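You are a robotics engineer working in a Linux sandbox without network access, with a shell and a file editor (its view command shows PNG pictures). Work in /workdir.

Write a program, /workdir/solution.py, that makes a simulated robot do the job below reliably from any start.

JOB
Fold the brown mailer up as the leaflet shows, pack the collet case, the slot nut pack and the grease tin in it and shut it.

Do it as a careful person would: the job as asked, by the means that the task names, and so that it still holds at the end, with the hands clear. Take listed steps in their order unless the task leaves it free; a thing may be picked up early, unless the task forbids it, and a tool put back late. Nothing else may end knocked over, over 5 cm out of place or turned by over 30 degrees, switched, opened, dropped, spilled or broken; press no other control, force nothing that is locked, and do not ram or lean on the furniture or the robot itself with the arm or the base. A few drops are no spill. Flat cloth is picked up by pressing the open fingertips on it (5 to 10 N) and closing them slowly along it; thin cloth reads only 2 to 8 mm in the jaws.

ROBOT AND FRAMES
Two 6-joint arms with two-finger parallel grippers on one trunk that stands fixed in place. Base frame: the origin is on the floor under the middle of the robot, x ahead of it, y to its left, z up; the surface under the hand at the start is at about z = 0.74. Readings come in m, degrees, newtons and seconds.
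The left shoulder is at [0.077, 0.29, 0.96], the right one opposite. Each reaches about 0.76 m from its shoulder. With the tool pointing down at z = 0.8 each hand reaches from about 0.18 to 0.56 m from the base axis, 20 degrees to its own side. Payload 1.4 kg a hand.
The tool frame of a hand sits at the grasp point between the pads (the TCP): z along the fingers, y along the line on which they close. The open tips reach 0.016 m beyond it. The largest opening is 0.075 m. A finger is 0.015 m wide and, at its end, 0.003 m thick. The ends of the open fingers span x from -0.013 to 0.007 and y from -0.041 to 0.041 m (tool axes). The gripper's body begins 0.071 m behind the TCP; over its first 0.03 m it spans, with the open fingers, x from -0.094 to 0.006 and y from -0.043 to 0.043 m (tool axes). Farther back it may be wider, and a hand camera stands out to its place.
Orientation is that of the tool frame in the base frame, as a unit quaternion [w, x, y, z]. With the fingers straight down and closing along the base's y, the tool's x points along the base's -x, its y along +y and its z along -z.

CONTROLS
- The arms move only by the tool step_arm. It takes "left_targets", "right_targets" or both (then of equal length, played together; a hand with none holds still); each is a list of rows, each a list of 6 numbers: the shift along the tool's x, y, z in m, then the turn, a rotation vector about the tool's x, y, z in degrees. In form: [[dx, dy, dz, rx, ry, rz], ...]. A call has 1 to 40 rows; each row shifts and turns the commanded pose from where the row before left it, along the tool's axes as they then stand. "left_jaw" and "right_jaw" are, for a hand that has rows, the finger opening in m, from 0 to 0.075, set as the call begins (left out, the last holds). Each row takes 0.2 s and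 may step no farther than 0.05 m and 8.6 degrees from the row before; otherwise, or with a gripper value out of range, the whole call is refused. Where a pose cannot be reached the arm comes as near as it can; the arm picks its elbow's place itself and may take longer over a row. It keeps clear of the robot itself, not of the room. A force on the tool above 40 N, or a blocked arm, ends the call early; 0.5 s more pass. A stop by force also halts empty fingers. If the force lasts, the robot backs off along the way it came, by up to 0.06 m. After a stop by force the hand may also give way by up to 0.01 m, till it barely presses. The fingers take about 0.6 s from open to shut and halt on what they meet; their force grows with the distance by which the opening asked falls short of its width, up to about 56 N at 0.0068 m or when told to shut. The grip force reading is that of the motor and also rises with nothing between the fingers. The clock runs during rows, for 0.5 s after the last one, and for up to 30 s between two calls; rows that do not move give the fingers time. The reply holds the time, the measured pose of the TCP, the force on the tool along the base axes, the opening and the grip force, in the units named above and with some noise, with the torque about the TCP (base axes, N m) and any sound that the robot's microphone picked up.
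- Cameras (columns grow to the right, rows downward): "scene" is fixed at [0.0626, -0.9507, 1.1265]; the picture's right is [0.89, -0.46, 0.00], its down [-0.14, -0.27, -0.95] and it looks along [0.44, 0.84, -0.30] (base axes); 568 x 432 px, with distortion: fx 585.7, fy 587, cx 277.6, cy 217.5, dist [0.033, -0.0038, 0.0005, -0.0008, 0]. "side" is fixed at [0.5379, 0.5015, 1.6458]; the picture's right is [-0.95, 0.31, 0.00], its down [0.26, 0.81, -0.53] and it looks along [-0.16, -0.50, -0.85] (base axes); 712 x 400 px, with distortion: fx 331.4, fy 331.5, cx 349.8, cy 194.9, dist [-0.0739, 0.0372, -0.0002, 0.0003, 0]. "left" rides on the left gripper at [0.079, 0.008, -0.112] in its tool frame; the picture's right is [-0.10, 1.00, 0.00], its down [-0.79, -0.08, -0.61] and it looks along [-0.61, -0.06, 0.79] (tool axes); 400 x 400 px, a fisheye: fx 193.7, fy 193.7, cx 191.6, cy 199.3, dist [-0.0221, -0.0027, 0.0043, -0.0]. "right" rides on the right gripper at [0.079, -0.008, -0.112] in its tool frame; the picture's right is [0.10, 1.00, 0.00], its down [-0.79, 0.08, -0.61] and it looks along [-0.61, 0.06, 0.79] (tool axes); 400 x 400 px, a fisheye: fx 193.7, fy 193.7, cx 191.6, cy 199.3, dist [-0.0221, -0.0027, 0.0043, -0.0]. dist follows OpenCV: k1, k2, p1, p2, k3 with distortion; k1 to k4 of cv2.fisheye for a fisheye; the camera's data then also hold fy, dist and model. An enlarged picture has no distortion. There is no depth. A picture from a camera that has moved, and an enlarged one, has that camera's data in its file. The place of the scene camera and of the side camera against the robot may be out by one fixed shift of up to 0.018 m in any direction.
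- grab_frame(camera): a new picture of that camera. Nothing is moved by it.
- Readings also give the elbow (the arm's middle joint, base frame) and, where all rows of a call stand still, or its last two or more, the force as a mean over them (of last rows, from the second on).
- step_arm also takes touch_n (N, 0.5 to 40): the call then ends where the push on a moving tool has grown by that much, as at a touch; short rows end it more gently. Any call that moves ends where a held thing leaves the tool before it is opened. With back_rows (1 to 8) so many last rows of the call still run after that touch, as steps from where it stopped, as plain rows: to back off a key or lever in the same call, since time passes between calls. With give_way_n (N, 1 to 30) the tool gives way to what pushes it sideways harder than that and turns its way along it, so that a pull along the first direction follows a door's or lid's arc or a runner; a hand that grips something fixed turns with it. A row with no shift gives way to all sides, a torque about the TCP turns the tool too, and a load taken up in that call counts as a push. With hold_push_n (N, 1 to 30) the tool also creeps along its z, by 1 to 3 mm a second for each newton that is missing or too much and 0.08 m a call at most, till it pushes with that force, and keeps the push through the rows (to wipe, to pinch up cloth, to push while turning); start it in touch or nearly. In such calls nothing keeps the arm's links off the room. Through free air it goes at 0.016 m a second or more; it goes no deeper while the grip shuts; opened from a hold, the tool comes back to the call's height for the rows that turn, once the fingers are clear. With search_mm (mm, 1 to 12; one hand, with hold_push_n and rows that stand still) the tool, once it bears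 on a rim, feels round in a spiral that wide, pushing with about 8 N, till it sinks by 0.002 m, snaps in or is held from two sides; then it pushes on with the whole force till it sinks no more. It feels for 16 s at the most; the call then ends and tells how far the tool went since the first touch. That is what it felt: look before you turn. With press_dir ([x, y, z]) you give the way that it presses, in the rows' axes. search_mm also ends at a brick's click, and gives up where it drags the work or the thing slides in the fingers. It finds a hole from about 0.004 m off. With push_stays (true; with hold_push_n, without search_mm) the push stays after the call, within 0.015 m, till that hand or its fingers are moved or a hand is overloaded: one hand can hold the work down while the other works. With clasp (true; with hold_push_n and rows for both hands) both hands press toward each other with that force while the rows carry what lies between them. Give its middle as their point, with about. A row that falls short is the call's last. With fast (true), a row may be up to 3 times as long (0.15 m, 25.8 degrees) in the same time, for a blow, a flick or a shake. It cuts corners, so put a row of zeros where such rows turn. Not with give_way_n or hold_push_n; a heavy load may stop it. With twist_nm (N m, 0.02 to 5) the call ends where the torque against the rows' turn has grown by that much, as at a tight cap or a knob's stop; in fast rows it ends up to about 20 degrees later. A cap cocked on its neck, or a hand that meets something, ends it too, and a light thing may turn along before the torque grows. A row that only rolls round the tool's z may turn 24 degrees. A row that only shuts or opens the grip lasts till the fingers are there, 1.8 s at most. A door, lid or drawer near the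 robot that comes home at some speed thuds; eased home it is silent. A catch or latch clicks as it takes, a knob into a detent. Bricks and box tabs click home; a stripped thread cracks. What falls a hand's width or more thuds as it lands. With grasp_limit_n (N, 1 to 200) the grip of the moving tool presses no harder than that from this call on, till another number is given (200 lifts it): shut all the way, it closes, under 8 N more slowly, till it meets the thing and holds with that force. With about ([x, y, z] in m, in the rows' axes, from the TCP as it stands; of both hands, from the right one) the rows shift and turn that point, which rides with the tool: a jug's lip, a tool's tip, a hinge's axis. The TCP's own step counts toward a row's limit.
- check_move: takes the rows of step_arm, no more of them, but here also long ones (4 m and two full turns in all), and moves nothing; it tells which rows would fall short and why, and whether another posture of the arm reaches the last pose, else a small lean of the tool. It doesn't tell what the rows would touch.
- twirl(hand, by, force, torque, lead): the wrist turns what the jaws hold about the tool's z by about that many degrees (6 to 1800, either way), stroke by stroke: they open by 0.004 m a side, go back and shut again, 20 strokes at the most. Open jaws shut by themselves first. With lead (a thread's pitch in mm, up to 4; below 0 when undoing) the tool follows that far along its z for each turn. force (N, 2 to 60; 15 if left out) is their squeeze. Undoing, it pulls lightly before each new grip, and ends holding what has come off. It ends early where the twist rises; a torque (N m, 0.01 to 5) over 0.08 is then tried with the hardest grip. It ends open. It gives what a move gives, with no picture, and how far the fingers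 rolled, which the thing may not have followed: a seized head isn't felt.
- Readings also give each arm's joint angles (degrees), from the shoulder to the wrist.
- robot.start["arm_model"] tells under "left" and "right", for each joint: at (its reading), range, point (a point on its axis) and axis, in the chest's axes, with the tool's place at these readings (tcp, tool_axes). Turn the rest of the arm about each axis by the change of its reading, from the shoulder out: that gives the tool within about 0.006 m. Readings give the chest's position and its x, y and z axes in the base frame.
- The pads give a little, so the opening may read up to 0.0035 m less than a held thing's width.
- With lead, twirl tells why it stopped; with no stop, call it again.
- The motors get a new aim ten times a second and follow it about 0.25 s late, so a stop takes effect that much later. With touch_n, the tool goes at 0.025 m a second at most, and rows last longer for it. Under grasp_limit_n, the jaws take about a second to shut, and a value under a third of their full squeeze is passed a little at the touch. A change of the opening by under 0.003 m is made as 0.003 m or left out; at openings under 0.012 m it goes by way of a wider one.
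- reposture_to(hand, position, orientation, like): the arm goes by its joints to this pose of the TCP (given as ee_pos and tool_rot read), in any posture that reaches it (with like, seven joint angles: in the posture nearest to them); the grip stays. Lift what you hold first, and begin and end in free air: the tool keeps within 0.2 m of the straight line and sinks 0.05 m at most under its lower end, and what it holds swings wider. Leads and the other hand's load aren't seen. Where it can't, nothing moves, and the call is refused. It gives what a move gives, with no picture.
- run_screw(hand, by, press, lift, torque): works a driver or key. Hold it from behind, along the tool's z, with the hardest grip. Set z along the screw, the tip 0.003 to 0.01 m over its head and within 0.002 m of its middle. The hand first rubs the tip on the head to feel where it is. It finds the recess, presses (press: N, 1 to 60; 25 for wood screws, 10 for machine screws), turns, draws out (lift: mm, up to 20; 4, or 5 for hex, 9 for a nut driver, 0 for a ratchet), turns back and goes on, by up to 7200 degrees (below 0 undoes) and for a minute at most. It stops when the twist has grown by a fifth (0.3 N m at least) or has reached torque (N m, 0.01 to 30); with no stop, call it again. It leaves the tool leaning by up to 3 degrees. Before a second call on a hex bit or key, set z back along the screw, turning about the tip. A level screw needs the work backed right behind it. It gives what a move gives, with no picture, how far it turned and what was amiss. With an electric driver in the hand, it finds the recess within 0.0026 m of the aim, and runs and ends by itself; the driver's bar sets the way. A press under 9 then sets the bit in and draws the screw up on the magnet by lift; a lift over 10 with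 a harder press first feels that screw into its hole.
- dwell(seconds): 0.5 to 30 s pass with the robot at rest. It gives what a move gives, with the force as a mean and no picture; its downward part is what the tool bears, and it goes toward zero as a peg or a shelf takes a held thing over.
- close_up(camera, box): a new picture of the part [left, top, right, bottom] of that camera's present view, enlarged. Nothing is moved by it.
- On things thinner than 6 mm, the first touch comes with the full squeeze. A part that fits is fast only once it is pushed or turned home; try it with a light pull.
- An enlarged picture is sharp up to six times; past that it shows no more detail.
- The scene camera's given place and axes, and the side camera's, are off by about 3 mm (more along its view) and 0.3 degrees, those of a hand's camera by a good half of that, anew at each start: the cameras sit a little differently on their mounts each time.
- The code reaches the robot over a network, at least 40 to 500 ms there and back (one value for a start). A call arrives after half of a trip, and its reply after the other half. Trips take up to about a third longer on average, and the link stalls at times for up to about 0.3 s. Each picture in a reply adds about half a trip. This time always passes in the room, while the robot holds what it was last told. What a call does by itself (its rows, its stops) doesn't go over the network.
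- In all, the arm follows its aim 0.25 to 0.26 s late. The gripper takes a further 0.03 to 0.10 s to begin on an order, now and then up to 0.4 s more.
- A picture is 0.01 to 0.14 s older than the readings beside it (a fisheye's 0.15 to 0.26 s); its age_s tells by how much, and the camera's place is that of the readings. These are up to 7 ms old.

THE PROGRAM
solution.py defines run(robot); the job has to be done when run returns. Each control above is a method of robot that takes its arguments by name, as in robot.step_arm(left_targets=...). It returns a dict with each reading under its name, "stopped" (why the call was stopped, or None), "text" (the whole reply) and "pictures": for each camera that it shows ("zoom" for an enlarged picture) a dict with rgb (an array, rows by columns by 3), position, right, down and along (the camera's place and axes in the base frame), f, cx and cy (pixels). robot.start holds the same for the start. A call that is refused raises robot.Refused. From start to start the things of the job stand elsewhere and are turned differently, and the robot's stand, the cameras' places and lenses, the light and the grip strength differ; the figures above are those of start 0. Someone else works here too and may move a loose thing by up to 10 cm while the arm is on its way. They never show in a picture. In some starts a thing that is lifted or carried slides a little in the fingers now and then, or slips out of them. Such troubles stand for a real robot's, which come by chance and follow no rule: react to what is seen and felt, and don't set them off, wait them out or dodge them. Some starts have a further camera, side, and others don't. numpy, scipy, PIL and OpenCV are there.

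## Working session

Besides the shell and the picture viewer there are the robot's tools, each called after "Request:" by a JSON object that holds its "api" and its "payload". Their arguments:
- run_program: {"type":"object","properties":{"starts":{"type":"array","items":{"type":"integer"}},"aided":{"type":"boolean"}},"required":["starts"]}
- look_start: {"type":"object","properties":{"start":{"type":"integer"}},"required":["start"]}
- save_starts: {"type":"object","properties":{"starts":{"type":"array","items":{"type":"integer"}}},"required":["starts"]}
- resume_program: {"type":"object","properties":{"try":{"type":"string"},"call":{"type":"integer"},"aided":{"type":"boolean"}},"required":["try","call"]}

Start 0 reads:
t: 0.0
left_ee_pos: [0.3028, 0.1376, 1.011]
left_tool_rot: [-0.007, 0.001, 1.0, 0.011]
left_wrist_force: [0.1, 0.1, 0.3]
left_moment: [0.0, 0.02, -0.03]
left_width: 0.075
left_gripper_force: 0.2
left_joint angles: [29.9, 14.4, 0.0, 81.4, 85.5, 90.7, 29.8]
left_elbow: [0.134, 0.2569, 1.2161]
right_ee_pos: [0.3067, -0.1331, 0.9532]
right_tool_rot: [0.002, 0.0, 1.0, 0.009]
right_wrist_force: [-0.5, 0.6, 0.5]
right_moment: [-0.02, 0.01, -0.02]
right_width: 0.075
right_gripper_force: 0.1
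right_joint angles: [29.5, 13.3, 0.0, 95.7, 70.2, 89.3, 29.5]
right_elbow: [0.13, -0.2599, 1.2171]
chest position: [-0.0002, -0.0, 0.9599]
chest axes: [[1.0, 0.0, 0.0], [0.0, 1.0, 0.0], [0.0, 0.0, 1.0]]
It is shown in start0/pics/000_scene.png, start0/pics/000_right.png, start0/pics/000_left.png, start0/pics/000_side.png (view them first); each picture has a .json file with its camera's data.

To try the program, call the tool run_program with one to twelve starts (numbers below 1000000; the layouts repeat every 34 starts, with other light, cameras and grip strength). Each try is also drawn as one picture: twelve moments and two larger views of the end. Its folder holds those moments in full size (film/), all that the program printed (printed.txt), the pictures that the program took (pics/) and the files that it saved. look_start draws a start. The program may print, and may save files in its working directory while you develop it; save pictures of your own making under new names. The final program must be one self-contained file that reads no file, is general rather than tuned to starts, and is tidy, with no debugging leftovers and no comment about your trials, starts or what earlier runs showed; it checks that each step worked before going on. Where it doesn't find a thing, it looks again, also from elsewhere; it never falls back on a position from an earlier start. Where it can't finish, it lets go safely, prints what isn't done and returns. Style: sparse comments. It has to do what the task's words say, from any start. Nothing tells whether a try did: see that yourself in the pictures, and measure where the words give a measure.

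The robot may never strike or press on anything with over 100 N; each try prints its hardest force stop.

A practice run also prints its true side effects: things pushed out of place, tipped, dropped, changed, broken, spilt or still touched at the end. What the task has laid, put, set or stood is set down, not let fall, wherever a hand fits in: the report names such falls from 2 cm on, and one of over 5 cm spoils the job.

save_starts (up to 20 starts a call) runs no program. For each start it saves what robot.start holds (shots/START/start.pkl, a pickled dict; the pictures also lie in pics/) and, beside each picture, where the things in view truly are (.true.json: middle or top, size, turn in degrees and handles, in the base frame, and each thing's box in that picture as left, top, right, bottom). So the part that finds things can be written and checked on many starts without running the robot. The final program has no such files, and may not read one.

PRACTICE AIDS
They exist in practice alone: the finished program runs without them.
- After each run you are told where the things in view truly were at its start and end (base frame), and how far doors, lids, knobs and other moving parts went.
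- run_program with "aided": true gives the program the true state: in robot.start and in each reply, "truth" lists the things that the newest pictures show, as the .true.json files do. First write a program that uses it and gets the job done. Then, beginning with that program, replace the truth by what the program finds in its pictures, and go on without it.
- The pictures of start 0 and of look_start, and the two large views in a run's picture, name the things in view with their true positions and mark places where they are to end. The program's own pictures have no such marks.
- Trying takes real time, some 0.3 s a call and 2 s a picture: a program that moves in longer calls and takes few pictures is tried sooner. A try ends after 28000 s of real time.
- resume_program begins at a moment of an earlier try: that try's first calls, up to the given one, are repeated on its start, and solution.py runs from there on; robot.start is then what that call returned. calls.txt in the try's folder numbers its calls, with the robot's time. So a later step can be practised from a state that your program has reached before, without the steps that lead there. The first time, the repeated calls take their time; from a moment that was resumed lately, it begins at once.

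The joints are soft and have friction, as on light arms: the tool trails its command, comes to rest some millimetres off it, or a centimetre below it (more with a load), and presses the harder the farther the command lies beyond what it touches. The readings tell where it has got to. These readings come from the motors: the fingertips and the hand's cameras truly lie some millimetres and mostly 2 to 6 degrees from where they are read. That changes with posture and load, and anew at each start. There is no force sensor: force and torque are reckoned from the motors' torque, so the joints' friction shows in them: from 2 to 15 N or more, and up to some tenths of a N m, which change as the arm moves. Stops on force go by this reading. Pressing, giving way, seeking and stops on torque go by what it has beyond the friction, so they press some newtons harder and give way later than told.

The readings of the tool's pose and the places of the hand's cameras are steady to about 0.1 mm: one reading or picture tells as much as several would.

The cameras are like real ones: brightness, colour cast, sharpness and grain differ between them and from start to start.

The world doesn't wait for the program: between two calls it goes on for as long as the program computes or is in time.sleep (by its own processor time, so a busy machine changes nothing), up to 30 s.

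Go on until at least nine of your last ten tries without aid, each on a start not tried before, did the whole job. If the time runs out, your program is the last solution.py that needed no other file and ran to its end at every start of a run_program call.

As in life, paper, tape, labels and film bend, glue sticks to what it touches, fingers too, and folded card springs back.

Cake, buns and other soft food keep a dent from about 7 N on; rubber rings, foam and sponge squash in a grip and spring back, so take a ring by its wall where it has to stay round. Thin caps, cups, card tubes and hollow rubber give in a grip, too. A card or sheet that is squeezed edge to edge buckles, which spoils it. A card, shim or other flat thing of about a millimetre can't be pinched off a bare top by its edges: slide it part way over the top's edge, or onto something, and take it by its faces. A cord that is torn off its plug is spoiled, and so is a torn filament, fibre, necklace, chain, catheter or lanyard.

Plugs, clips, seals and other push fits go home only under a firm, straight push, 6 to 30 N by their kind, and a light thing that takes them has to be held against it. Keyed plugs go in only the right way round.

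```bash
cd /workdir; ls -laR . | head -60; cat start0/pics/*.json; nproc; free -g; python3 -c "import cv2, scipy, numpy; print(cv2.__version__, scipy.__version__, numpy.__version__)"
```

```text
.:
total 16
drwxr-xr-x  4 agent agent 4096 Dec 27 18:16 .
drwxr-xr-x 22 root  root  4096 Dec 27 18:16 ..
drwxr-xr-x  2 agent agent 4096 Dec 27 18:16 pics
drwxr-xr-x  3 agent agent 4096 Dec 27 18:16 start0

./pics:
total 8
drwxr-xr-x 2 agent agent 4096 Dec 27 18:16 .
drwxr-xr-x 4 agent agent 4096 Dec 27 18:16 ..

./start0:
total 12
drwxr-xr-x 3 agent agent 4096 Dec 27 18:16 .
drwxr-xr-x 4 agent agent 4096 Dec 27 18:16 ..
drwxr-xr-x 2 agent agent 4096 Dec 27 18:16 pics

./start0/pics:
total 1220
drwxr-xr-x 2 agent agent   4096 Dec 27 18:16 .
drwxr-xr-x 3 agent agent   4096 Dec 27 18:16 ..
-rw-r--r-- 1 agent agent    273 Jan  1  1970 000_left.json
-rw-r--r-- 1 agent agent 260242 Jan  1  1970 000_left.png
-rw-r--r-- 1 agent agent    272 Jan  1  1970 000_right.json
-rw-r--r-- 1 agent agent 239151 Jan  1  1970 000_right.png
-rw-r--r-- 1 agent agent    277 Jan  1  1970 000_scene.json
-rw-r--r-- 1 agent agent 328750 Jan  1  1970 000_scene.png
-rw-r--r-- 1 agent agent    276 Jan  1  1970 000_side.json
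-rw-r--r-- 1 agent agent 389071 Jan  1  1970 000_side.png
{"position": [0.225, 0.1412, 1.1258], "right": [0.0987, 0.9949, 0.0216], "down": [0.7957, -0.0919, 0.5987], "along": [0.5976, -0.0419, -0.8007], "f": 193.7, "cx": 191.6, "cy": 199.3, "fy": 193.7, "dist": [-0.0221, -0.0027, 0.0043, -0.0], "model": "fisheye", "age_s": 0.229}{"position": [0.2271, -0.1428, 1.066], "right": [-0.0983, 0.995, 0.0158], "down": [0.7831, 0.0676, 0.6182], "along": [0.6141, 0.0732, -0.7859], "f": 193.7, "cx": 191.6, "cy": 199.3, "fy": 193.7, "dist": [-0.0221, -0.0027, 0.0043, -0.0], "model": "fisheye", "age_s": 0.226}{"position": [0.0626, -0.9507, 1.1265], "right": [0.8858, -0.4641, 0.0], "down": [-0.1405, -0.2681, -0.9531], "along": [0.4423, 0.8442, -0.3027], "f": 585.7, "cx": 277.6, "cy": 217.5, "fy": 587.0, "dist": [0.033, -0.0038, 0.0005, -0.0008, 0], "model": "radial", "age_s": 0.096}{"position": [0.5379, 0.5015, 1.6458], "right": [-0.9522, 0.3054, 0.0], "down": [0.2593, 0.8084, -0.5284], "along": [-0.1614, -0.5031, -0.849], "f": 331.4, "cx": 349.8, "cy": 194.9, "fy": 331.5, "dist": [-0.0739, 0.0372, -0.0002, 0.0003, 0], "model": "radial", "age_s": 0.089}2
               total        used        free      shared  buff/cache   available
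Mem:               3           0           3           0           0           3
Swap:              0           0           0
4.12.0 1.16.1 2.3.5
```

View /workdir/start0/pics/000_scene.png

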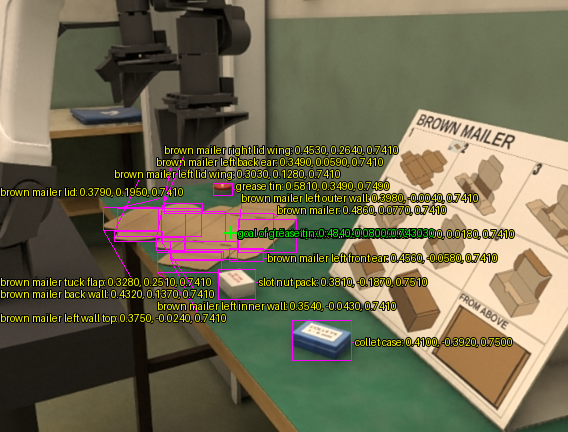

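View /workdir/start0/pics/000_side.png

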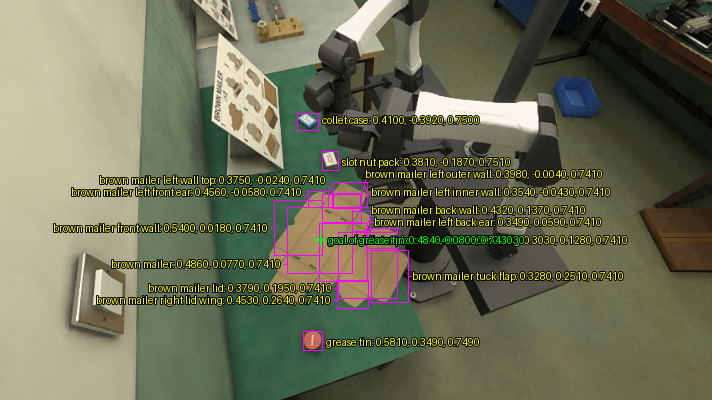

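View /workdir/start0/pics/000_left.png

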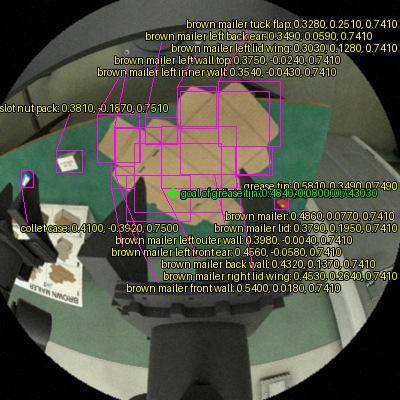

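View /workdir/start0/pics/000_right.png

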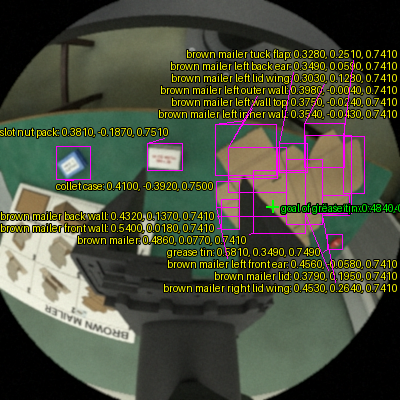

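Request:
{"api": "save_starts", "payload": {"starts": [0,1,2,3,4,5,6,7,8,9,10,11,12,13,14,15,16,17,18,19]}}

```text
shots/0: start.pkl, pics/000_scene.true.json, pics/000_right.true.json, pics/000_left.true.json, pics/000_side.true.json
shots/1: start.pkl, pics/000_scene.true.json, pics/000_right.true.json, pics/000_left.true.json, pics/000_side.true.json
shots/2: start.pkl, pics/000_scene.true.json, pics/000_right.true.json, pics/000_left.true.json, pics/000_side.true.json
shots/3: start.pkl, pics/000_scene.true.json, pics/000_right.true.json, pics/000_left.true.json, pics/000_side.true.json
shots/4: start.pkl, pics/000_scene.true.json, pics/000_right.true.json, pics/000_left.true.json, pics/000_side.true.json
shots/5: start.pkl, pics/000_scene.true.json, pics/000_right.true.json, pics/000_left.true.json, pics/000_side.true.json
shots/6: start.pkl, pics/000_scene.true.json, pics/000_right.true.json, pics/000_left.true.json, pics/000_side.true.json
shots/7: start.pkl, pics/000_scene.true.json, pics/000_right.true.json, pics/000_left.true.json, pics/000_side.true.json
shots/8: start.pkl, pics/000_scene.true.json, pics/000_right.true.json, pics/000_left.true.json, pics/000_side.true.json
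shots/9: start.pkl, pics/000_scene.true.json, pics/000_right.true.json, pics/000_left.true.json, pics/000_side.true.json
shots/10: start.pkl, pics/000_scene.true.json, pics/000_right.true.json, pics/000_left.true.json, pics/000_side.true.json
shots/11: start.pkl, pics/000_scene.true.json, pics/000_right.true.json, pics/000_left.true.json, pics/000_side.true.json
shots/12: start.pkl, pics/000_scene.true.json, pics/000_right.true.json, pics/000_left.true.json, pics/000_side.true.json
shots/13: start.pkl, pics/000_scene.true.json, pics/000_right.true.json, pics/000_left.true.json, pics/000_side.true.json
shots/14: start.pkl, pics/000_scene.true.json, pics/000_right.true.json, pics/000_left.true.json, pics/000_side.true.json
shots/15: start.pkl, pics/000_scene.true.json, pics/000_right.true.json, pics/000_left.true.json, pics/000_side.true.json
shots/16: start.pkl, pics/000_scene.true.json, pics/000_right.true.json, pics/000_left.true.json, pics/000_side.true.json
shots/17: start.pkl, pics/000_scene.true.json, pics/000_right.true.json, pics/000_left.true.json, pics/000_side.true.json
shots/18: start.pkl, pics/000_scene.true.json, pics/000_right.true.json, pics/000_left.true.json, pics/000_side.true.json
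shots/19: start.pkl, pics/000_scene.true.json, pics/000_right.true.json, pics/000_left.true.json, pics/000_side.true.json
```

Request:
{"api": "save_starts", "payload": {"starts": [20,21,22,23,24,25,26,27,28,29,30,31,32,33]}}

```text
shots/20: start.pkl, pics/000_scene.true.json, pics/000_right.true.json, pics/000_left.true.json, pics/000_side.true.json
shots/21: start.pkl, pics/000_scene.true.json, pics/000_right.true.json, pics/000_left.true.json, pics/000_side.true.json
shots/22: start.pkl, pics/000_scene.true.json, pics/000_right.true.json, pics/000_left.true.json, pics/000_side.true.json
shots/23: start.pkl, pics/000_scene.true.json, pics/000_right.true.json, pics/000_left.true.json, pics/000_side.true.json
shots/24: start.pkl, pics/000_scene.true.json, pics/000_right.true.json, pics/000_left.true.json, pics/000_side.true.json
shots/25: start.pkl, pics/000_scene.true.json, pics/000_right.true.json, pics/000_left.true.json, pics/000_side.true.json
shots/26: start.pkl, pics/000_scene.true.json, pics/000_right.true.json, pics/000_left.true.json, pics/000_side.true.json
shots/27: start.pkl, pics/000_scene.true.json, pics/000_right.true.json, pics/000_left.true.json, pics/000_side.true.json
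shots/28: start.pkl, pics/000_scene.true.json, pics/000_right.true.json, pics/000_left.true.json, pics/000_side.true.json
shots/29: start.pkl, pics/000_scene.true.json, pics/000_right.true.json, pics/000_left.true.json, pics/000_side.true.json
shots/30: start.pkl, pics/000_scene.true.json, pics/000_right.true.json, pics/000_left.true.json, pics/000_side.true.json
shots/31: start.pkl, pics/000_scene.true.json, pics/000_right.true.json, pics/000_left.true.json, pics/000_side.true.json
shots/32: start.pkl, pics/000_scene.true.json, pics/000_right.true.json, pics/000_left.true.json, pics/000_side.true.json
shots/33: start.pkl, pics/000_scene.true.json, pics/000_right.true.json, pics/000_left.true.json, pics/000_side.true.json
```

```bash
cd /workdir; ls -R shots/0; cat shots/0/pics/000_side.true.json; echo; python3 -c "
import pickle
d=pickle.load(open('shots/0/start.pkl','rb'))
for k,v in d.items():
    if k=='pictures':
        for c,p in v.items(): print(c,{a:(b if a!='rgb' else b.shape) for a,b in p.items()})
    else: print(k,':',v)
"
```

```text
shots/0:
pics
start.pkl

shots/0/pics:
000_left.json
000_left.png
000_left.true.json
000_right.json
000_right.png
000_right.true.json
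000_scene.json
000_scene.png
000_scene.true.json
000_side.json
000_side.png
000_side.true.json
{"time_s": 0.0, "things": [{"name": "brown mailer", "centre": [0.486, 0.077, 0.741], "size": [0.186, 0.108, 0.003], "yaw": 42.0, "tilt": 0, "foot_top_z": [0.74, 0.743], "box": [287, 207, 352, 273]}, {"name": "collet case", "centre": [0.41, -0.392, 0.75], "size": [0.064, 0.042, 0.02], "yaw": -61.0, "tilt": 0, "foot_top_z": [0.74, 0.76], "box": [297, 113, 318, 130]}, {"name": "brown mailer inside", "top": [0.484, 0.08, 0.743], "size": [0.142, 0.081], "yaw": 42.0}, {"name": "slot nut pack", "centre": [0.381, -0.187, 0.751], "size": [0.056, 0.038, 0.022], "yaw": 89.0, "tilt": 0, "foot_top_z": [0.74, 0.762], "box": [322, 151, 338, 170]}, {"name": "grease tin", "centre": [0.581, 0.349, 0.749], "size": [0.044, 0.044, 0.019], "yaw": -111.0, "tilt": 0, "foot_top_z": [0.74, 0.759], "box": [303, 331, 322, 350]}, {"name": "brown mailer left inner wall", "centre": [0.354, -0.043, 0.741], "handles": [[0.34, -0.056, 0.741]], "moves": "turns", "axis": [-0.67, 0.74, 0.0], "pivot": [0.373, -0.026, 0.741], "now": 0.0, "shut_open": [90.0, 0.0], "box": [333, 182, 367, 207]}, {"name": "brown mailer left wall top", "centre": [0.375, -0.024, 0.741], "moves": "turns", "axis": [-0.67, 0.74, 0.0], "pivot": [0.378, -0.021, 0.741], "now": 0.0, "shut_open": [90.0, 0.0], "box": [332, 193, 360, 208]}, {"name": "brown mailer left outer wall", "centre": [0.398, -0.004, 0.741], "moves": "turns", "axis": [-0.67, 0.74, 0.0], "pivot": [0.417, 0.014, 0.741], "now": -0.0, "shut_open": [90.0, 0.0], "box": [322, 194, 361, 222]}, {"name": "brown mailer left lid wing", "centre": [0.303, 0.128, 0.741], "handles": [[0.283, 0.125, 0.741]], "moves": "turns", "axis": [-0.67, 0.74, 0.0], "pivot": [0.319, 0.139, 0.741], "now":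 0.0, "shut_open": [90.0, 0.0], "box": [366, 228, 397, 248]}, {"name": "brown mailer left front ear", "centre": [0.456, -0.058, 0.741], "handles": [[0.439, -0.067, 0.741]], "moves": "turns", "axis": [-0.67, 0.74, 0.0], "pivot": [0.474, -0.043, 0.741], "now": -0.0, "shut_open": [90.0, 0.0], "box": [308, 191, 328, 207]}, {"name": "brown mailer left back ear", "centre": [0.349, 0.059, 0.741], "handles": [[0.338, 0.044, 0.741]], "moves": "turns", "axis": [-0.67, 0.74, 0.0], "pivot": [0.365, 0.077, 0.741], "now": 0.0, "shut_open": [90.0, 0.0], "box": [352, 211, 370, 231]}, {"name": "brown mailer lid", "centre": [0.379, 0.195, 0.741], "moves": "turns", "axis": [0.74, 0.67, 0.0], "pivot": [0.414, 0.156, 0.741], "now": -0.0, "shut_open": [90.0, 0.0], "box": [338, 232, 397, 298]}, {"name": "brown mailer tuck flap", "centre": [0.328, 0.251, 0.741], "handles": [[0.318, 0.262, 0.741]], "moves": "turns", "axis": [0.74, 0.67, 0.0], "pivot": [0.344, 0.234, 0.741], "now": -0.0, "shut_open": [90.0, 0.0], "box": [371, 250, 408, 302]}, {"name": "brown mailer back wall", "centre": [0.432, 0.137, 0.741], "moves": "turns", "axis": [0.74, 0.67, 0.0], "pivot": [0.45, 0.117, 0.741], "now": -0.0, "shut_open": [90.0, 0.0], "box": [319, 223, 367, 281]}, {"name": "brown mailer right lid wing", "centre": [0.453, 0.264, 0.741], "handles": [[0.458, 0.284, 0.741]], "moves": "turns", "axis": [0.67, -0.74, 0.0], "pivot": [0.441, 0.249, 0.741], "now": 0.0, "shut_open": [90.0, 0.0], "box": [337, 280, 368, 308]}, {"name": "brown mailer front wall", "centre": [0.54, 0.018, 0.741], "moves": "turns", "axis": [-0.74, -0.67, 0.0], "pivot": [0.523, 0.037, 0.741], "now": 0.0, "shut_open": [90.0, 0.0], "box": [274, 200, 322, 255]}]}
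stopped : None
text : t: 0.0
left_ee_pos: [0.3028, 0.1376, 1.011]
left_tool_rot: [-0.007, 0.001, 1.0, 0.011]
left_wrist_force: [0.1, 0.1, 0.3]
left_moment: [0.0, 0.02, -0.03]
left_width: 0.075
left_gripper_force: 0.2
left_joint angles: [29.9, 14.4, 0.0, 81.4, 85.5, 90.7, 29.8]
left_elbow: [0.134, 0.2569, 1.2161]
right_ee_pos: [0.3067, -0.1331, 0.9532]
right_tool_rot: [0.002, 0.0, 1.0, 0.009]
right_wrist_force: [-0.5, 0.6, 0.5]
right_moment: [-0.02, 0.01, -0.02]
right_width: 0.075
right_gripper_force: 0.1
right_joint angles: [29.5, 13.3, 0.0, 95.7, 70.2, 89.3, 29.5]
right_elbow: [0.13, -0.2599, 1.2171]
chest position: [-0.0002, -0.0, 0.9599]
chest axes: [[1.0, 0.0, 0.0], [0.0, 1.0, 0.0], [0.0, 0.0, 1.0]]
t : 0.0
left_ee_pos : [0.3028, 0.1376, 1.011]
left_tool_rot : [-0.007, 0.001, 1.0, 0.011]
left_wrist_force : [0.1, 0.1, 0.3]
left_moment : [0.0, 0.02, -0.03]
left_width : 0.075
left_gripper_force : 0.2
left_joint angles : [29.9, 14.4, 0.0, 81.4, 85.5, 90.7, 29.8]
left_elbow : [0.134, 0.2569, 1.2161]
right_ee_pos : [0.3067, -0.1331, 0.9532]
right_tool_rot : [0.002, 0.0, 1.0, 0.009]
right_wrist_force : [-0.5, 0.6, 0.5]
right_moment : [-0.02, 0.01, -0.02]
right_width : 0.075
right_gripper_force : 0.1
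right_joint angles : [29.5, 13.3, 0.0, 95.7, 70.2, 89.3, 29.5]
right_elbow : [0.13, -0.2599, 1.2171]
chest position : [-0.0002, -0.0, 0.9599]
chest axes : [[1.0, 0.0, 0.0], [0.0, 1.0, 0.0], [0.0, 0.0, 1.0]]
scene {'position': array([ 0.0626, -0.9507,  1.1265]), 'right': array([ 0.8858, -0.4641,  0.    ]), 'down': array([-0.1405, -0.2681, -0.9531]), 'along': array([ 0.4423,  0.8442, -0.3027]), 'f': 585.7, 'cx': 277.6, 'cy': 217.5, 'fy': 587.0, 'dist': array([ 0.033 , -0.0038,  0.0005, -0.0008,  0.    ]), 'model': 'radial', 'age_s': 0.096, 'rgb': (432, 568, 3)}
right {'position': array([ 0.2271, -0.1428,  1.066 ]), 'right': array([-0.0983,  0.995 ,  0.0158]), 'down': array([0.7831, 0.0676, 0.6182]), 'along': array([ 0.6141,  0.0732, -0.7859]), 'f': 193.7, 'cx': 191.6, 'cy': 199.3, 'fy': 193.7, 'dist': array([-0.0221, -0.0027,  0.0043, -0.    ]), 'model': 'fisheye', 'age_s': 0.226, 'rgb': (400, 400, 3)}
left {'position': array([0.225 , 0.1412, 1.1258]), 'right': array([0.0987, 0.9949, 0.0216]), 'down': array([ 0.7957, -0.0919,  0.5987]), 'along': array([ 0.5976, -0.0419, -0.8007]), 'f': 193.7, 'cx': 191.6, 'cy': 199.3, 'fy': 193.7, 'dist': array([-0.0221, -0.0027,  0.0043, -0.    ]), 'model': 'fisheye', 'age_s': 0.229, 'rgb': (400, 400, 3)}
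side {'position': array([0.5379, 0.5015, 1.6458]), 'right': array([-0.9522,  0.3054,  0.    ]), 'down': array([ 0.2593,  0.8084, -0.5284]), 'along': array([-0.1614, -0.5031, -0.849 ]), 'f': 331.4, 'cx': 349.8, 'cy': 194.9, 'fy': 331.5, 'dist': array([-0.0739,  0.0372, -0.0002,  0.0003,  0.    ]), 'model': 'radial', 'age_s': 0.089, 'rgb': (400, 712, 3)}
arm_model : {'left': {'at': [29.91, 14.41, 0.0, 81.45, 85.53, 90.75, 29.81], 'range': [[-148.0, 173.0], [-88.0, 118.0], [0.0, 0.0], [2.0, 175.0], [-88.0, 88.0], [2.0, 178.0], [-118.0, 118.0]], 'point': [[0.06, 0.3, -0.0409], [0.0773, 0.29, 0.0], [0.0773, 0.29, 0.0], [0.1343, 0.2573, 0.2557], [0.3508, 0.1327, 0.2904], [0.3835, 0.1139, 0.2155], [0.3488, 0.1344, 0.1811]], 'axis': [[0.0, 0.0, -1.0], [0.4986, 0.8668, 0.0], [0.0, 0.0, 0.0], [0.4986, 0.8668, 0.0], [0.4986, 0.8668, 0.0], [0.8666, -0.4985, -0.0241], [0.0144, -0.0234, 0.9996]], 'slides': [False, False, False, False, False, False, False], 'tcp': [0.3029, 0.1376, 0.0508], 'tool_axes': [[-0.9999, 0.0017, 0.0144], [0.002, 0.9997, 0.0233], [-0.0144, 0.0234, -0.9996]]}, 'right': {'at': [29.53, 13.33, 0.0, 95.67, 70.23, 89.33, 29.54], 'range': [[-148.0, 173.0], [-88.0, 118.0], [0.0, 0.0], [2.0, 175.0], [-88.0, 88.0], [2.0, 178.0], [-118.0, 118.0]], 'point': [[0.06, -0.3, -0.0409], [0.0774, -0.2901, 0.0], [0.0774, -0.2901, 0.0], [0.1303, -0.2601, 0.2569], [0.3489, -0.1363, 0.2339], [0.3841, -0.1164, 0.1604], [0.35, -0.1353, 0.1246]], 'axis': [[0.0, 0.0, 1.0], [-0.4929, 0.8701, 0.0], [0.0, 0.0, 0.0], [-0.4929, 0.8701, 0.0], [-0.4929, 0.8701, 0.0], [-0.87, -0.4928, -0.0133], [0.0058, 0.0168, -0.9998]], 'slides': [False, False, False, False, False, False, False], 'tcp': [0.3067, -0.1331, -0.0067], 'tool_axes': [[-1.0, 0.0002, -0.0058], [0.0001, 0.9999, 0.0168], [0.0058, 0.0168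, -0.9998]]}}
```

```bash
cd /workdir; mkdir -p tmp; python3 -c "
import json,glob
for s in range(34):
    th={}
    for f in glob.glob(f'shots/{s}/pics/*.true.json'):
        for t in json.load(open(f))['things']: th[t['name']]=t
    m=th['brown mailer']
    print(s,len(glob.glob(f'shots/{s}/pics/*.true.json')),m['centre'],m['size'],m['yaw'],'|',[(n[:6],th[n]['centre'][:2],th[n]['size'],th[n]['yaw']) for n in th if not n.startswith('brown')])
"
python3 -c "
from PIL import Image
ims=[Image.open(f'/workdir/shots/0/pics/000_{c}.png') for c in ['scene','side','left','right']]
W=Image.new('RGB',(1280,832))
W.paste(ims[0],(0,0));W.paste(ims[1],(568,0));W.paste(ims[2],(0,432));W.paste(ims[3],(400,432))
W.save('/workdir/tmp/a.png')
ims[0].crop((320,100,568,432)).resize((992,1328),Image.LANCZOS).save('/workdir/tmp/b.png')
"
```

```text
0 4 [0.486, 0.077, 0.741] [0.186, 0.108, 0.003] 42.0 | [('collet', [0.41, -0.392], [0.064, 0.042, 0.02], -61.0), ('slot n', [0.381, -0.187], [0.056, 0.038, 0.022], 89.0), ('grease', [0.581, 0.349], [0.044, 0.044, 0.019], -111.0)]
1 4 [0.347, -0.02, 0.741] [0.186, 0.108, 0.003] -66.0 | [('collet', [0.295, -0.468], [0.064, 0.042, 0.02], 141.0), ('slot n', [0.256, -0.348], [0.056, 0.038, 0.022], 100.0), ('grease', [0.246, 0.261], [0.044, 0.044, 0.019], -39.0)]
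2 4 [0.283, -0.072, 0.741] [0.186, 0.108, 0.003] -112.0 | [('collet', [0.224, -0.449], [0.064, 0.042, 0.02], -112.0), ('slot n', [0.312, -0.319], [0.056, 0.038, 0.022], -54.0), ('grease', [0.291, 0.329], [0.044, 0.044, 0.019], 121.0)]
3 4 [0.487, -0.063, 0.741] [0.186, 0.108, 0.003] -45.0 | [('collet', [0.449, -0.235], [0.064, 0.042, 0.02], 55.0), ('slot n', [0.445, -0.448], [0.056, 0.038, 0.022], 28.0), ('grease', [0.465, 0.199], [0.044, 0.044, 0.019], -141.0)]
4 4 [0.405, 0.03, 0.741] [0.186, 0.108, 0.003] 28.0 | [('collet', [0.373, -0.226], [0.064, 0.042, 0.02], 2.0), ('slot n', [0.225, -0.219], [0.056, 0.038, 0.022], 157.0), ('grease', [0.267, 0.38], [0.044, 0.044, 0.019], -174.0)]
5 4 [0.312, 0.102, 0.741] [0.186, 0.108, 0.003] -85.0 | [('collet', [0.511, -0.063], [0.064, 0.042, 0.02], 64.0), ('slot n', [0.349, -0.186], [0.056, 0.038, 0.022], -162.0), ('grease', [0.267, 0.401], [0.044, 0.044, 0.019], 10.0)]
6 4 [0.261, -0.083, 0.741] [0.186, 0.108, 0.003] -70.0 | [('collet', [0.414, -0.29], [0.064, 0.042, 0.02], -52.0), ('slot n', [0.319, -0.429], [0.056, 0.038, 0.022], -125.0), ('grease', [0.32, 0.252], [0.044, 0.044, 0.019], -158.0)]
7 4 [0.259, 0.145, 0.741] [0.186, 0.108, 0.003] -93.0 | [('collet', [0.298, -0.142], [0.064, 0.042, 0.02], 0.0), ('slot n', [0.473, -0.068], [0.056, 0.038, 0.022], -118.0), ('grease', [0.419, 0.348], [0.044, 0.044, 0.019], -87.0)]
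8 4 [0.318, 0.165, 0.741] [0.186, 0.108, 0.003] 171.0 | [('collet', [0.482, 0.022], [0.064, 0.042, 0.02], -100.0), ('slot n', [0.362, -0.258], [0.056, 0.038, 0.022], 118.0), ('grease', [0.405, 0.39], [0.044, 0.044, 0.019], -63.0)]
9 4 [0.358, 0.008, 0.741] [0.186, 0.108, 0.003] -91.0 | [('collet', [0.331, -0.247], [0.064, 0.042, 0.02], 106.0), ('slot n', [0.457, -0.354], [0.056, 0.038, 0.022], -76.0), ('grease', [0.347, 0.286], [0.044, 0.044, 0.019], -118.0)]
10 4 [0.462, 0.123, 0.741] [0.186, 0.108, 0.003] 64.0 | [('collet', [0.33, -0.218], [0.064, 0.042, 0.02], -178.0), ('slot n', [0.427, -0.277], [0.056, 0.038, 0.022], 33.0), ('grease', [0.36, 0.404], [0.044, 0.044, 0.019], 18.0)]
11 4 [0.483, -0.013, 0.741] [0.186, 0.108, 0.003] 4.0 | [('collet', [0.341, -0.343], [0.064, 0.042, 0.02], -128.0), ('slot n', [0.43, -0.34], [0.056, 0.038, 0.022], 120.0), ('grease', [0.393, 0.303], [0.044, 0.044, 0.019], 60.0)]
12 4 [0.456, 0.07, 0.741] [0.186, 0.108, 0.003] -55.0 | [('collet', [0.56, -0.201], [0.064, 0.042, 0.02], 151.0), ('slot n', [0.517, -0.304], [0.056, 0.038, 0.022], -126.0), ('grease', [0.515, 0.345], [0.044, 0.044, 0.019], -48.0)]
13 4 [0.42, 0.181, 0.741] [0.186, 0.108, 0.003] -179.0 | [('collet', [0.329, -0.203], [0.064, 0.042, 0.02], 24.0), ('slot n', [0.561, -0.13], [0.056, 0.038, 0.022], 49.0), ('grease', [0.273, 0.359], [0.044, 0.044, 0.019], -20.0)]
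14 4 [0.471, 0.086, 0.741] [0.186, 0.108, 0.003] -106.0 | [('collet', [0.407, -0.242], [0.064, 0.042, 0.02], 123.0), ('slot n', [0.565, -0.134], [0.056, 0.038, 0.022], -53.0), ('grease', [0.515, 0.403], [0.044, 0.044, 0.019], 63.0)]
15 4 [0.421, -0.093, 0.741] [0.186, 0.108, 0.003] 23.0 | [('collet', [0.416, -0.319], [0.064, 0.042, 0.02], 101.0), ('slot n', [0.337, -0.385], [0.056, 0.038, 0.022], 91.0), ('grease', [0.332, 0.259], [0.044, 0.044, 0.019], 2.0)]
16 4 [0.466, 0.047, 0.741] [0.186, 0.108, 0.003] -156.0 | [('collet', [0.488, -0.251], [0.064, 0.042, 0.02], -88.0), ('slot n', [0.407, -0.245], [0.056, 0.038, 0.022], 85.0), ('grease', [0.347, 0.173], [0.044, 0.044, 0.019], 97.0)]
17 4 [0.412, 0.118, 0.741] [0.186, 0.108, 0.003] -18.0 | [('collet', [0.312, -0.294], [0.064, 0.042, 0.02], -72.0), ('slot n', [0.395, -0.338], [0.056, 0.038, 0.022], -36.0), ('grease', [0.286, 0.376], [0.044, 0.044, 0.019], -42.0)]
18 4 [0.427, 0.1, 0.741] [0.186, 0.108, 0.003] -114.0 | [('collet', [0.368, -0.299], [0.064, 0.042, 0.02], 88.0), ('slot n', [0.328, -0.195], [0.056, 0.038, 0.022], -115.0), ('grease', [0.41, 0.361], [0.044, 0.044, 0.019], 11.0)]
19 4 [0.385, -0.059, 0.741] [0.186, 0.108, 0.003] -74.0 | [('collet', [0.352, -0.327], [0.064, 0.042, 0.02], -138.0), ('slot n', [0.366, -0.431], [0.056, 0.038, 0.022], -112.0), ('grease', [0.261, 0.166], [0.044, 0.044, 0.019], 12.0)]
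20 4 [0.394, -0.172, 0.741] [0.186, 0.108, 0.003] -45.0 | [('collet', [0.29, -0.43], [0.064, 0.042, 0.02], 151.0), ('slot n', [0.32, -0.34], [0.056, 0.038, 0.022], 151.0), ('grease', [0.322, 0.186], [0.044, 0.044, 0.019], 108.0)]
21 4 [0.497, 0.042, 0.741] [0.186, 0.108, 0.003] -106.0 | [('collet', [0.365, -0.291], [0.064, 0.042, 0.02], -133.0), ('slot n', [0.443, -0.323], [0.056, 0.038, 0.022], 101.0), ('grease', [0.566, 0.313], [0.044, 0.044, 0.019], -154.0)]
22 4 [0.352, 0.064, 0.741] [0.186, 0.108, 0.003] -93.0 | [('collet', [0.297, -0.332], [0.064, 0.042, 0.02], 36.0), ('slot n', [0.28, -0.157], [0.056, 0.038, 0.022], -6.0), ('grease', [0.47, 0.344], [0.044, 0.044, 0.019], 100.0)]
23 4 [0.562, 0.044, 0.741] [0.186, 0.108, 0.003] 112.0 | [('collet', [0.43, -0.187], [0.064, 0.042, 0.02], 170.0), ('slot n', [0.442, -0.283], [0.056, 0.038, 0.022], 119.0), ('grease', [0.354, 0.423], [0.044, 0.044, 0.019], 92.0)]
24 4 [0.498, 0.036, 0.741] [0.186, 0.108, 0.003] -31.0 | [('collet', [0.424, -0.156], [0.064, 0.042, 0.02], 157.0), ('slot n', [0.52, -0.168], [0.056, 0.038, 0.022], -5.0), ('grease', [0.371, 0.281], [0.044, 0.044, 0.019], 132.0), ('leafle', [0.668, -0.449], [0.42, 0.193, 0.265], -88.0)]
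25 4 [0.367, -0.035, 0.741] [0.186, 0.108, 0.003] -25.0 | [('collet', [0.222, -0.348], [0.064, 0.042, 0.02], -17.0), ('slot n', [0.253, -0.206], [0.056, 0.038, 0.022], -170.0), ('grease', [0.238, 0.28], [0.044, 0.044, 0.019], -63.0), ('leafle', [0.46, -0.486], [0.42, 0.193, 0.265], -103.0)]
26 4 [0.385, 0.098, 0.741] [0.186, 0.108, 0.003] -134.0 | [('collet', [0.434, -0.309], [0.064, 0.042, 0.02], 35.0), ('slot n', [0.397, -0.187], [0.056, 0.038, 0.022], 177.0), ('grease', [0.376, 0.295], [0.044, 0.044, 0.019], 112.0)]
27 4 [0.358, 0.118, 0.741] [0.186, 0.108, 0.003] -72.0 | [('collet', [0.443, -0.135], [0.064, 0.042, 0.02], -24.0), ('slot n', [0.323, -0.162], [0.056, 0.038, 0.022], 126.0), ('grease', [0.3, 0.427], [0.044, 0.044, 0.019], -115.0)]
28 4 [0.368, 0.208, 0.741] [0.186, 0.108, 0.003] 56.0 | [('collet', [0.41, -0.129], [0.064, 0.042, 0.02], 136.0), ('slot n', [0.299, -0.048], [0.056, 0.038, 0.022], 150.0), ('grease', [0.238, 0.478], [0.044, 0.044, 0.019], 173.0)]
29 4 [0.377, 0.004, 0.741] [0.186, 0.108, 0.003] -114.0 | [('collet', [0.439, -0.248], [0.064, 0.042, 0.02], -118.0), ('slot n', [0.344, -0.27], [0.056, 0.038, 0.022], -30.0), ('grease', [0.379, 0.264], [0.044, 0.044, 0.019], -1.0)]
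30 4 [0.414, -0.024, 0.741] [0.186, 0.108, 0.003] -75.0 | [('collet', [0.446, -0.271], [0.064, 0.042, 0.02], -7.0), ('slot n', [0.618, -0.183], [0.056, 0.038, 0.022], 167.0), ('grease', [0.639, 0.202], [0.044, 0.044, 0.019], -146.0)]
31 4 [0.413, 0.152, 0.741] [0.186, 0.108, 0.003] 2.0 | [('collet', [0.283, -0.217], [0.064, 0.042, 0.02], 105.0), ('slot n', [0.461, -0.067], [0.056, 0.038, 0.022], -178.0), ('grease', [0.29, 0.496], [0.044, 0.044, 0.019], -119.0)]
32 4 [0.42, 0.022, 0.741] [0.186, 0.108, 0.003] -68.0 | [('collet', [0.411, -0.319], [0.064, 0.042, 0.02], 84.0), ('slot n', [0.32, -0.344], [0.056, 0.038, 0.022], 93.0), ('grease', [0.485, 0.312], [0.044, 0.044, 0.019], 114.0)]
33 4 [0.423, 0.1, 0.741] [0.186, 0.108, 0.003] -17.0 | [('collet', [0.279, -0.213], [0.064, 0.042, 0.02], -39.0), ('slot n', [0.311, -0.092], [0.056, 0.038, 0.022], -16.0), ('grease', [0.442, 0.42], [0.044, 0.044, 0.019], -53.0)]
```

View /workdir/tmp/a.png

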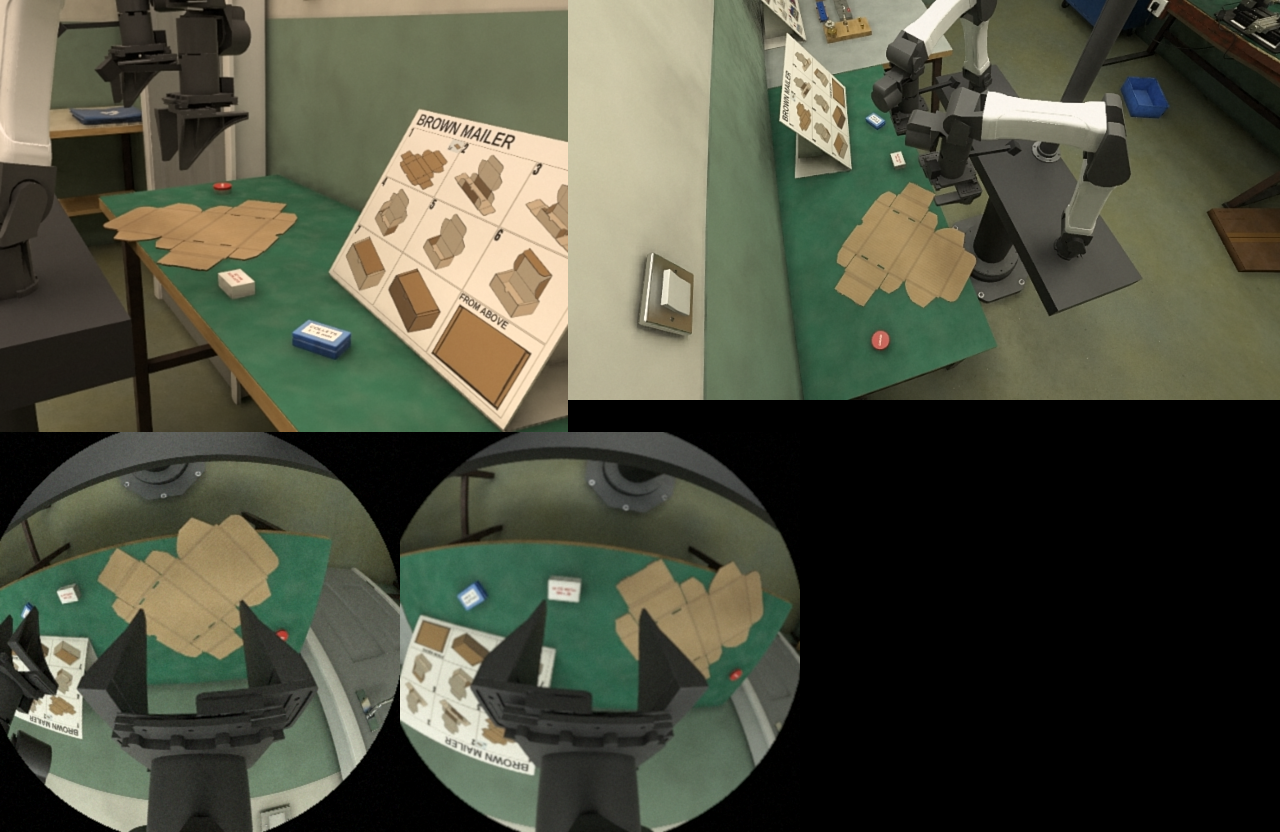

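View /workdir/tmp/b.png

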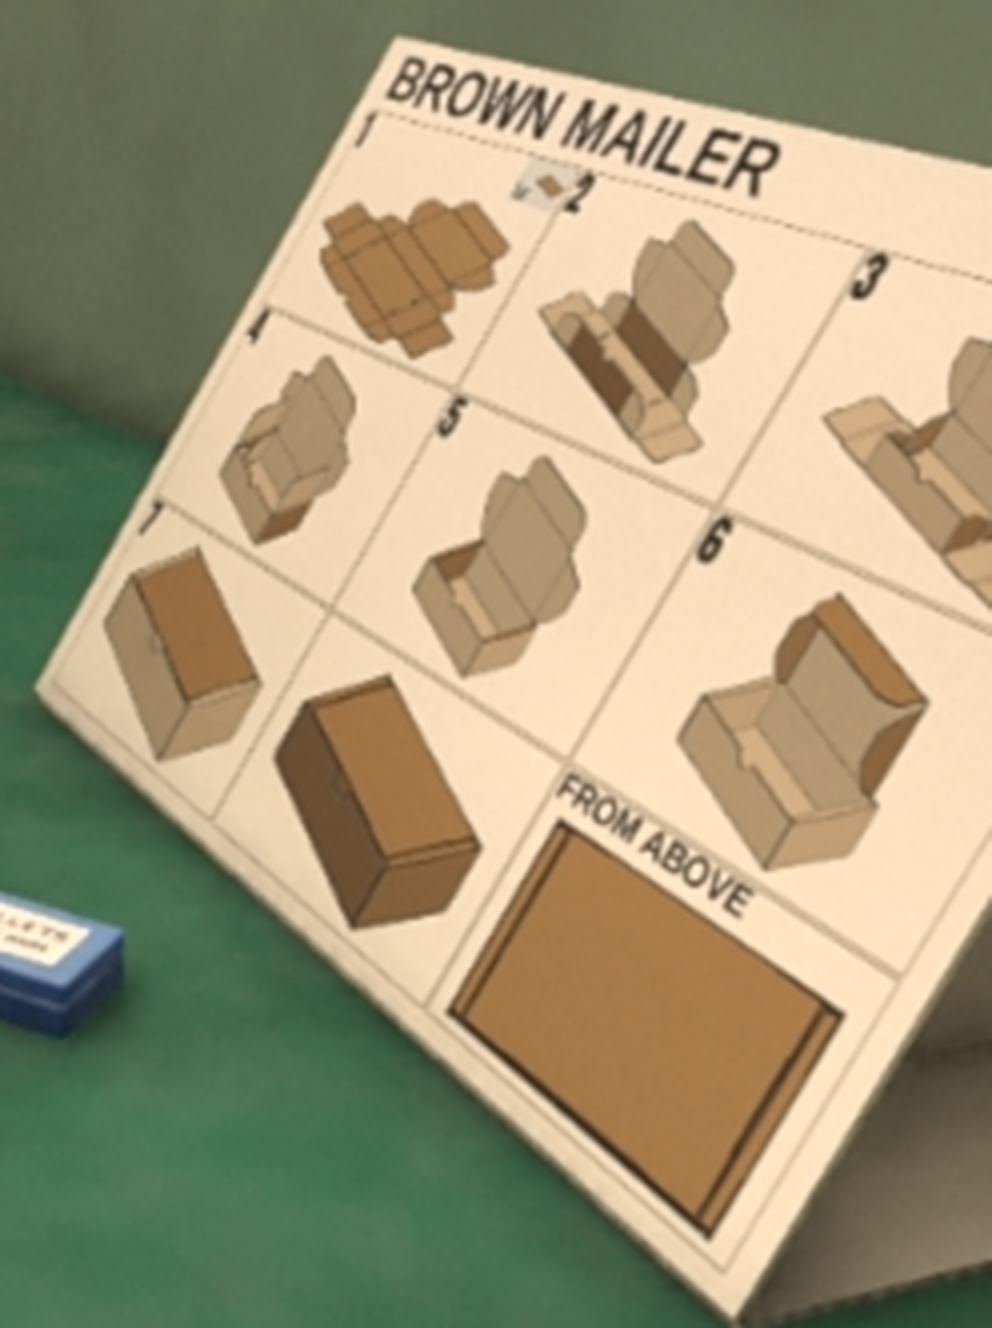

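```bash
cd /workdir; python3 -c "
from PIL import Image, ImageDraw
for k in range(3):
    W=Image.new('RGB',(1600,1200))
    for i in range(12):
        s=k*12+i
        if s>33: break
        im=Image.open(f'/workdir/shots/{s}/pics/000_left.png'); ImageDraw.Draw(im).text((5,5),str(s),fill=(255,255,0))
        W.paste(im,((i%4)*400,(i//4)*400))
    W.save(f'/workdir/tmp/left{k}.png')
    W=Image.new('RGB',(1704,1200))
    for i in range(12):
        s=k*12+i
        if s>33: break
        im=Image.open(f'/workdir/shots/{s}/pics/000_side.png'); im=im.resize((534,300)); ImageDraw.Draw(im).text((5,5),str(s),fill=(255,255,0))
        W.paste(im,((i%3)*568,(i//3)*300))
    W.save(f'/workdir/tmp/side{k}.png')
"
cat > solution.py <<'E'
import json
def run(robot):
    print(json.dumps(robot.start.get('truth'),indent=0,default=str).replace('\n',' '))
    print([a for a in dir(robot) if not a.startswith('_')])
    r=robot.close_up(camera='scene',box=[320,100,568,432])
    print(r['text'])
    print({k:(v if k!='rgb' else v.shape) for k,v in r['pictures']['zoom'].items()})
    r=robot.close_up(camera='scene',box=[380,120,520,240])
    r=robot.close_up(camera='scene',box=[440,160,568,320])
    r=robot.close_up(camera='scene',box=[330,180,480,340])
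    r=robot.close_up(camera='side',box=[260,170,420,320])
    r=robot.close_up(camera='left',box=[90,70,290,240])
    r=robot.close_up(camera='right',box=[0,170,170,350])
    r=robot.step_arm(left_targets=[[0,0,0,0,0,0]])
    print(r['text']); print(r['pictures'].keys()); print(r.keys())
E
```

```text
(no output)
```

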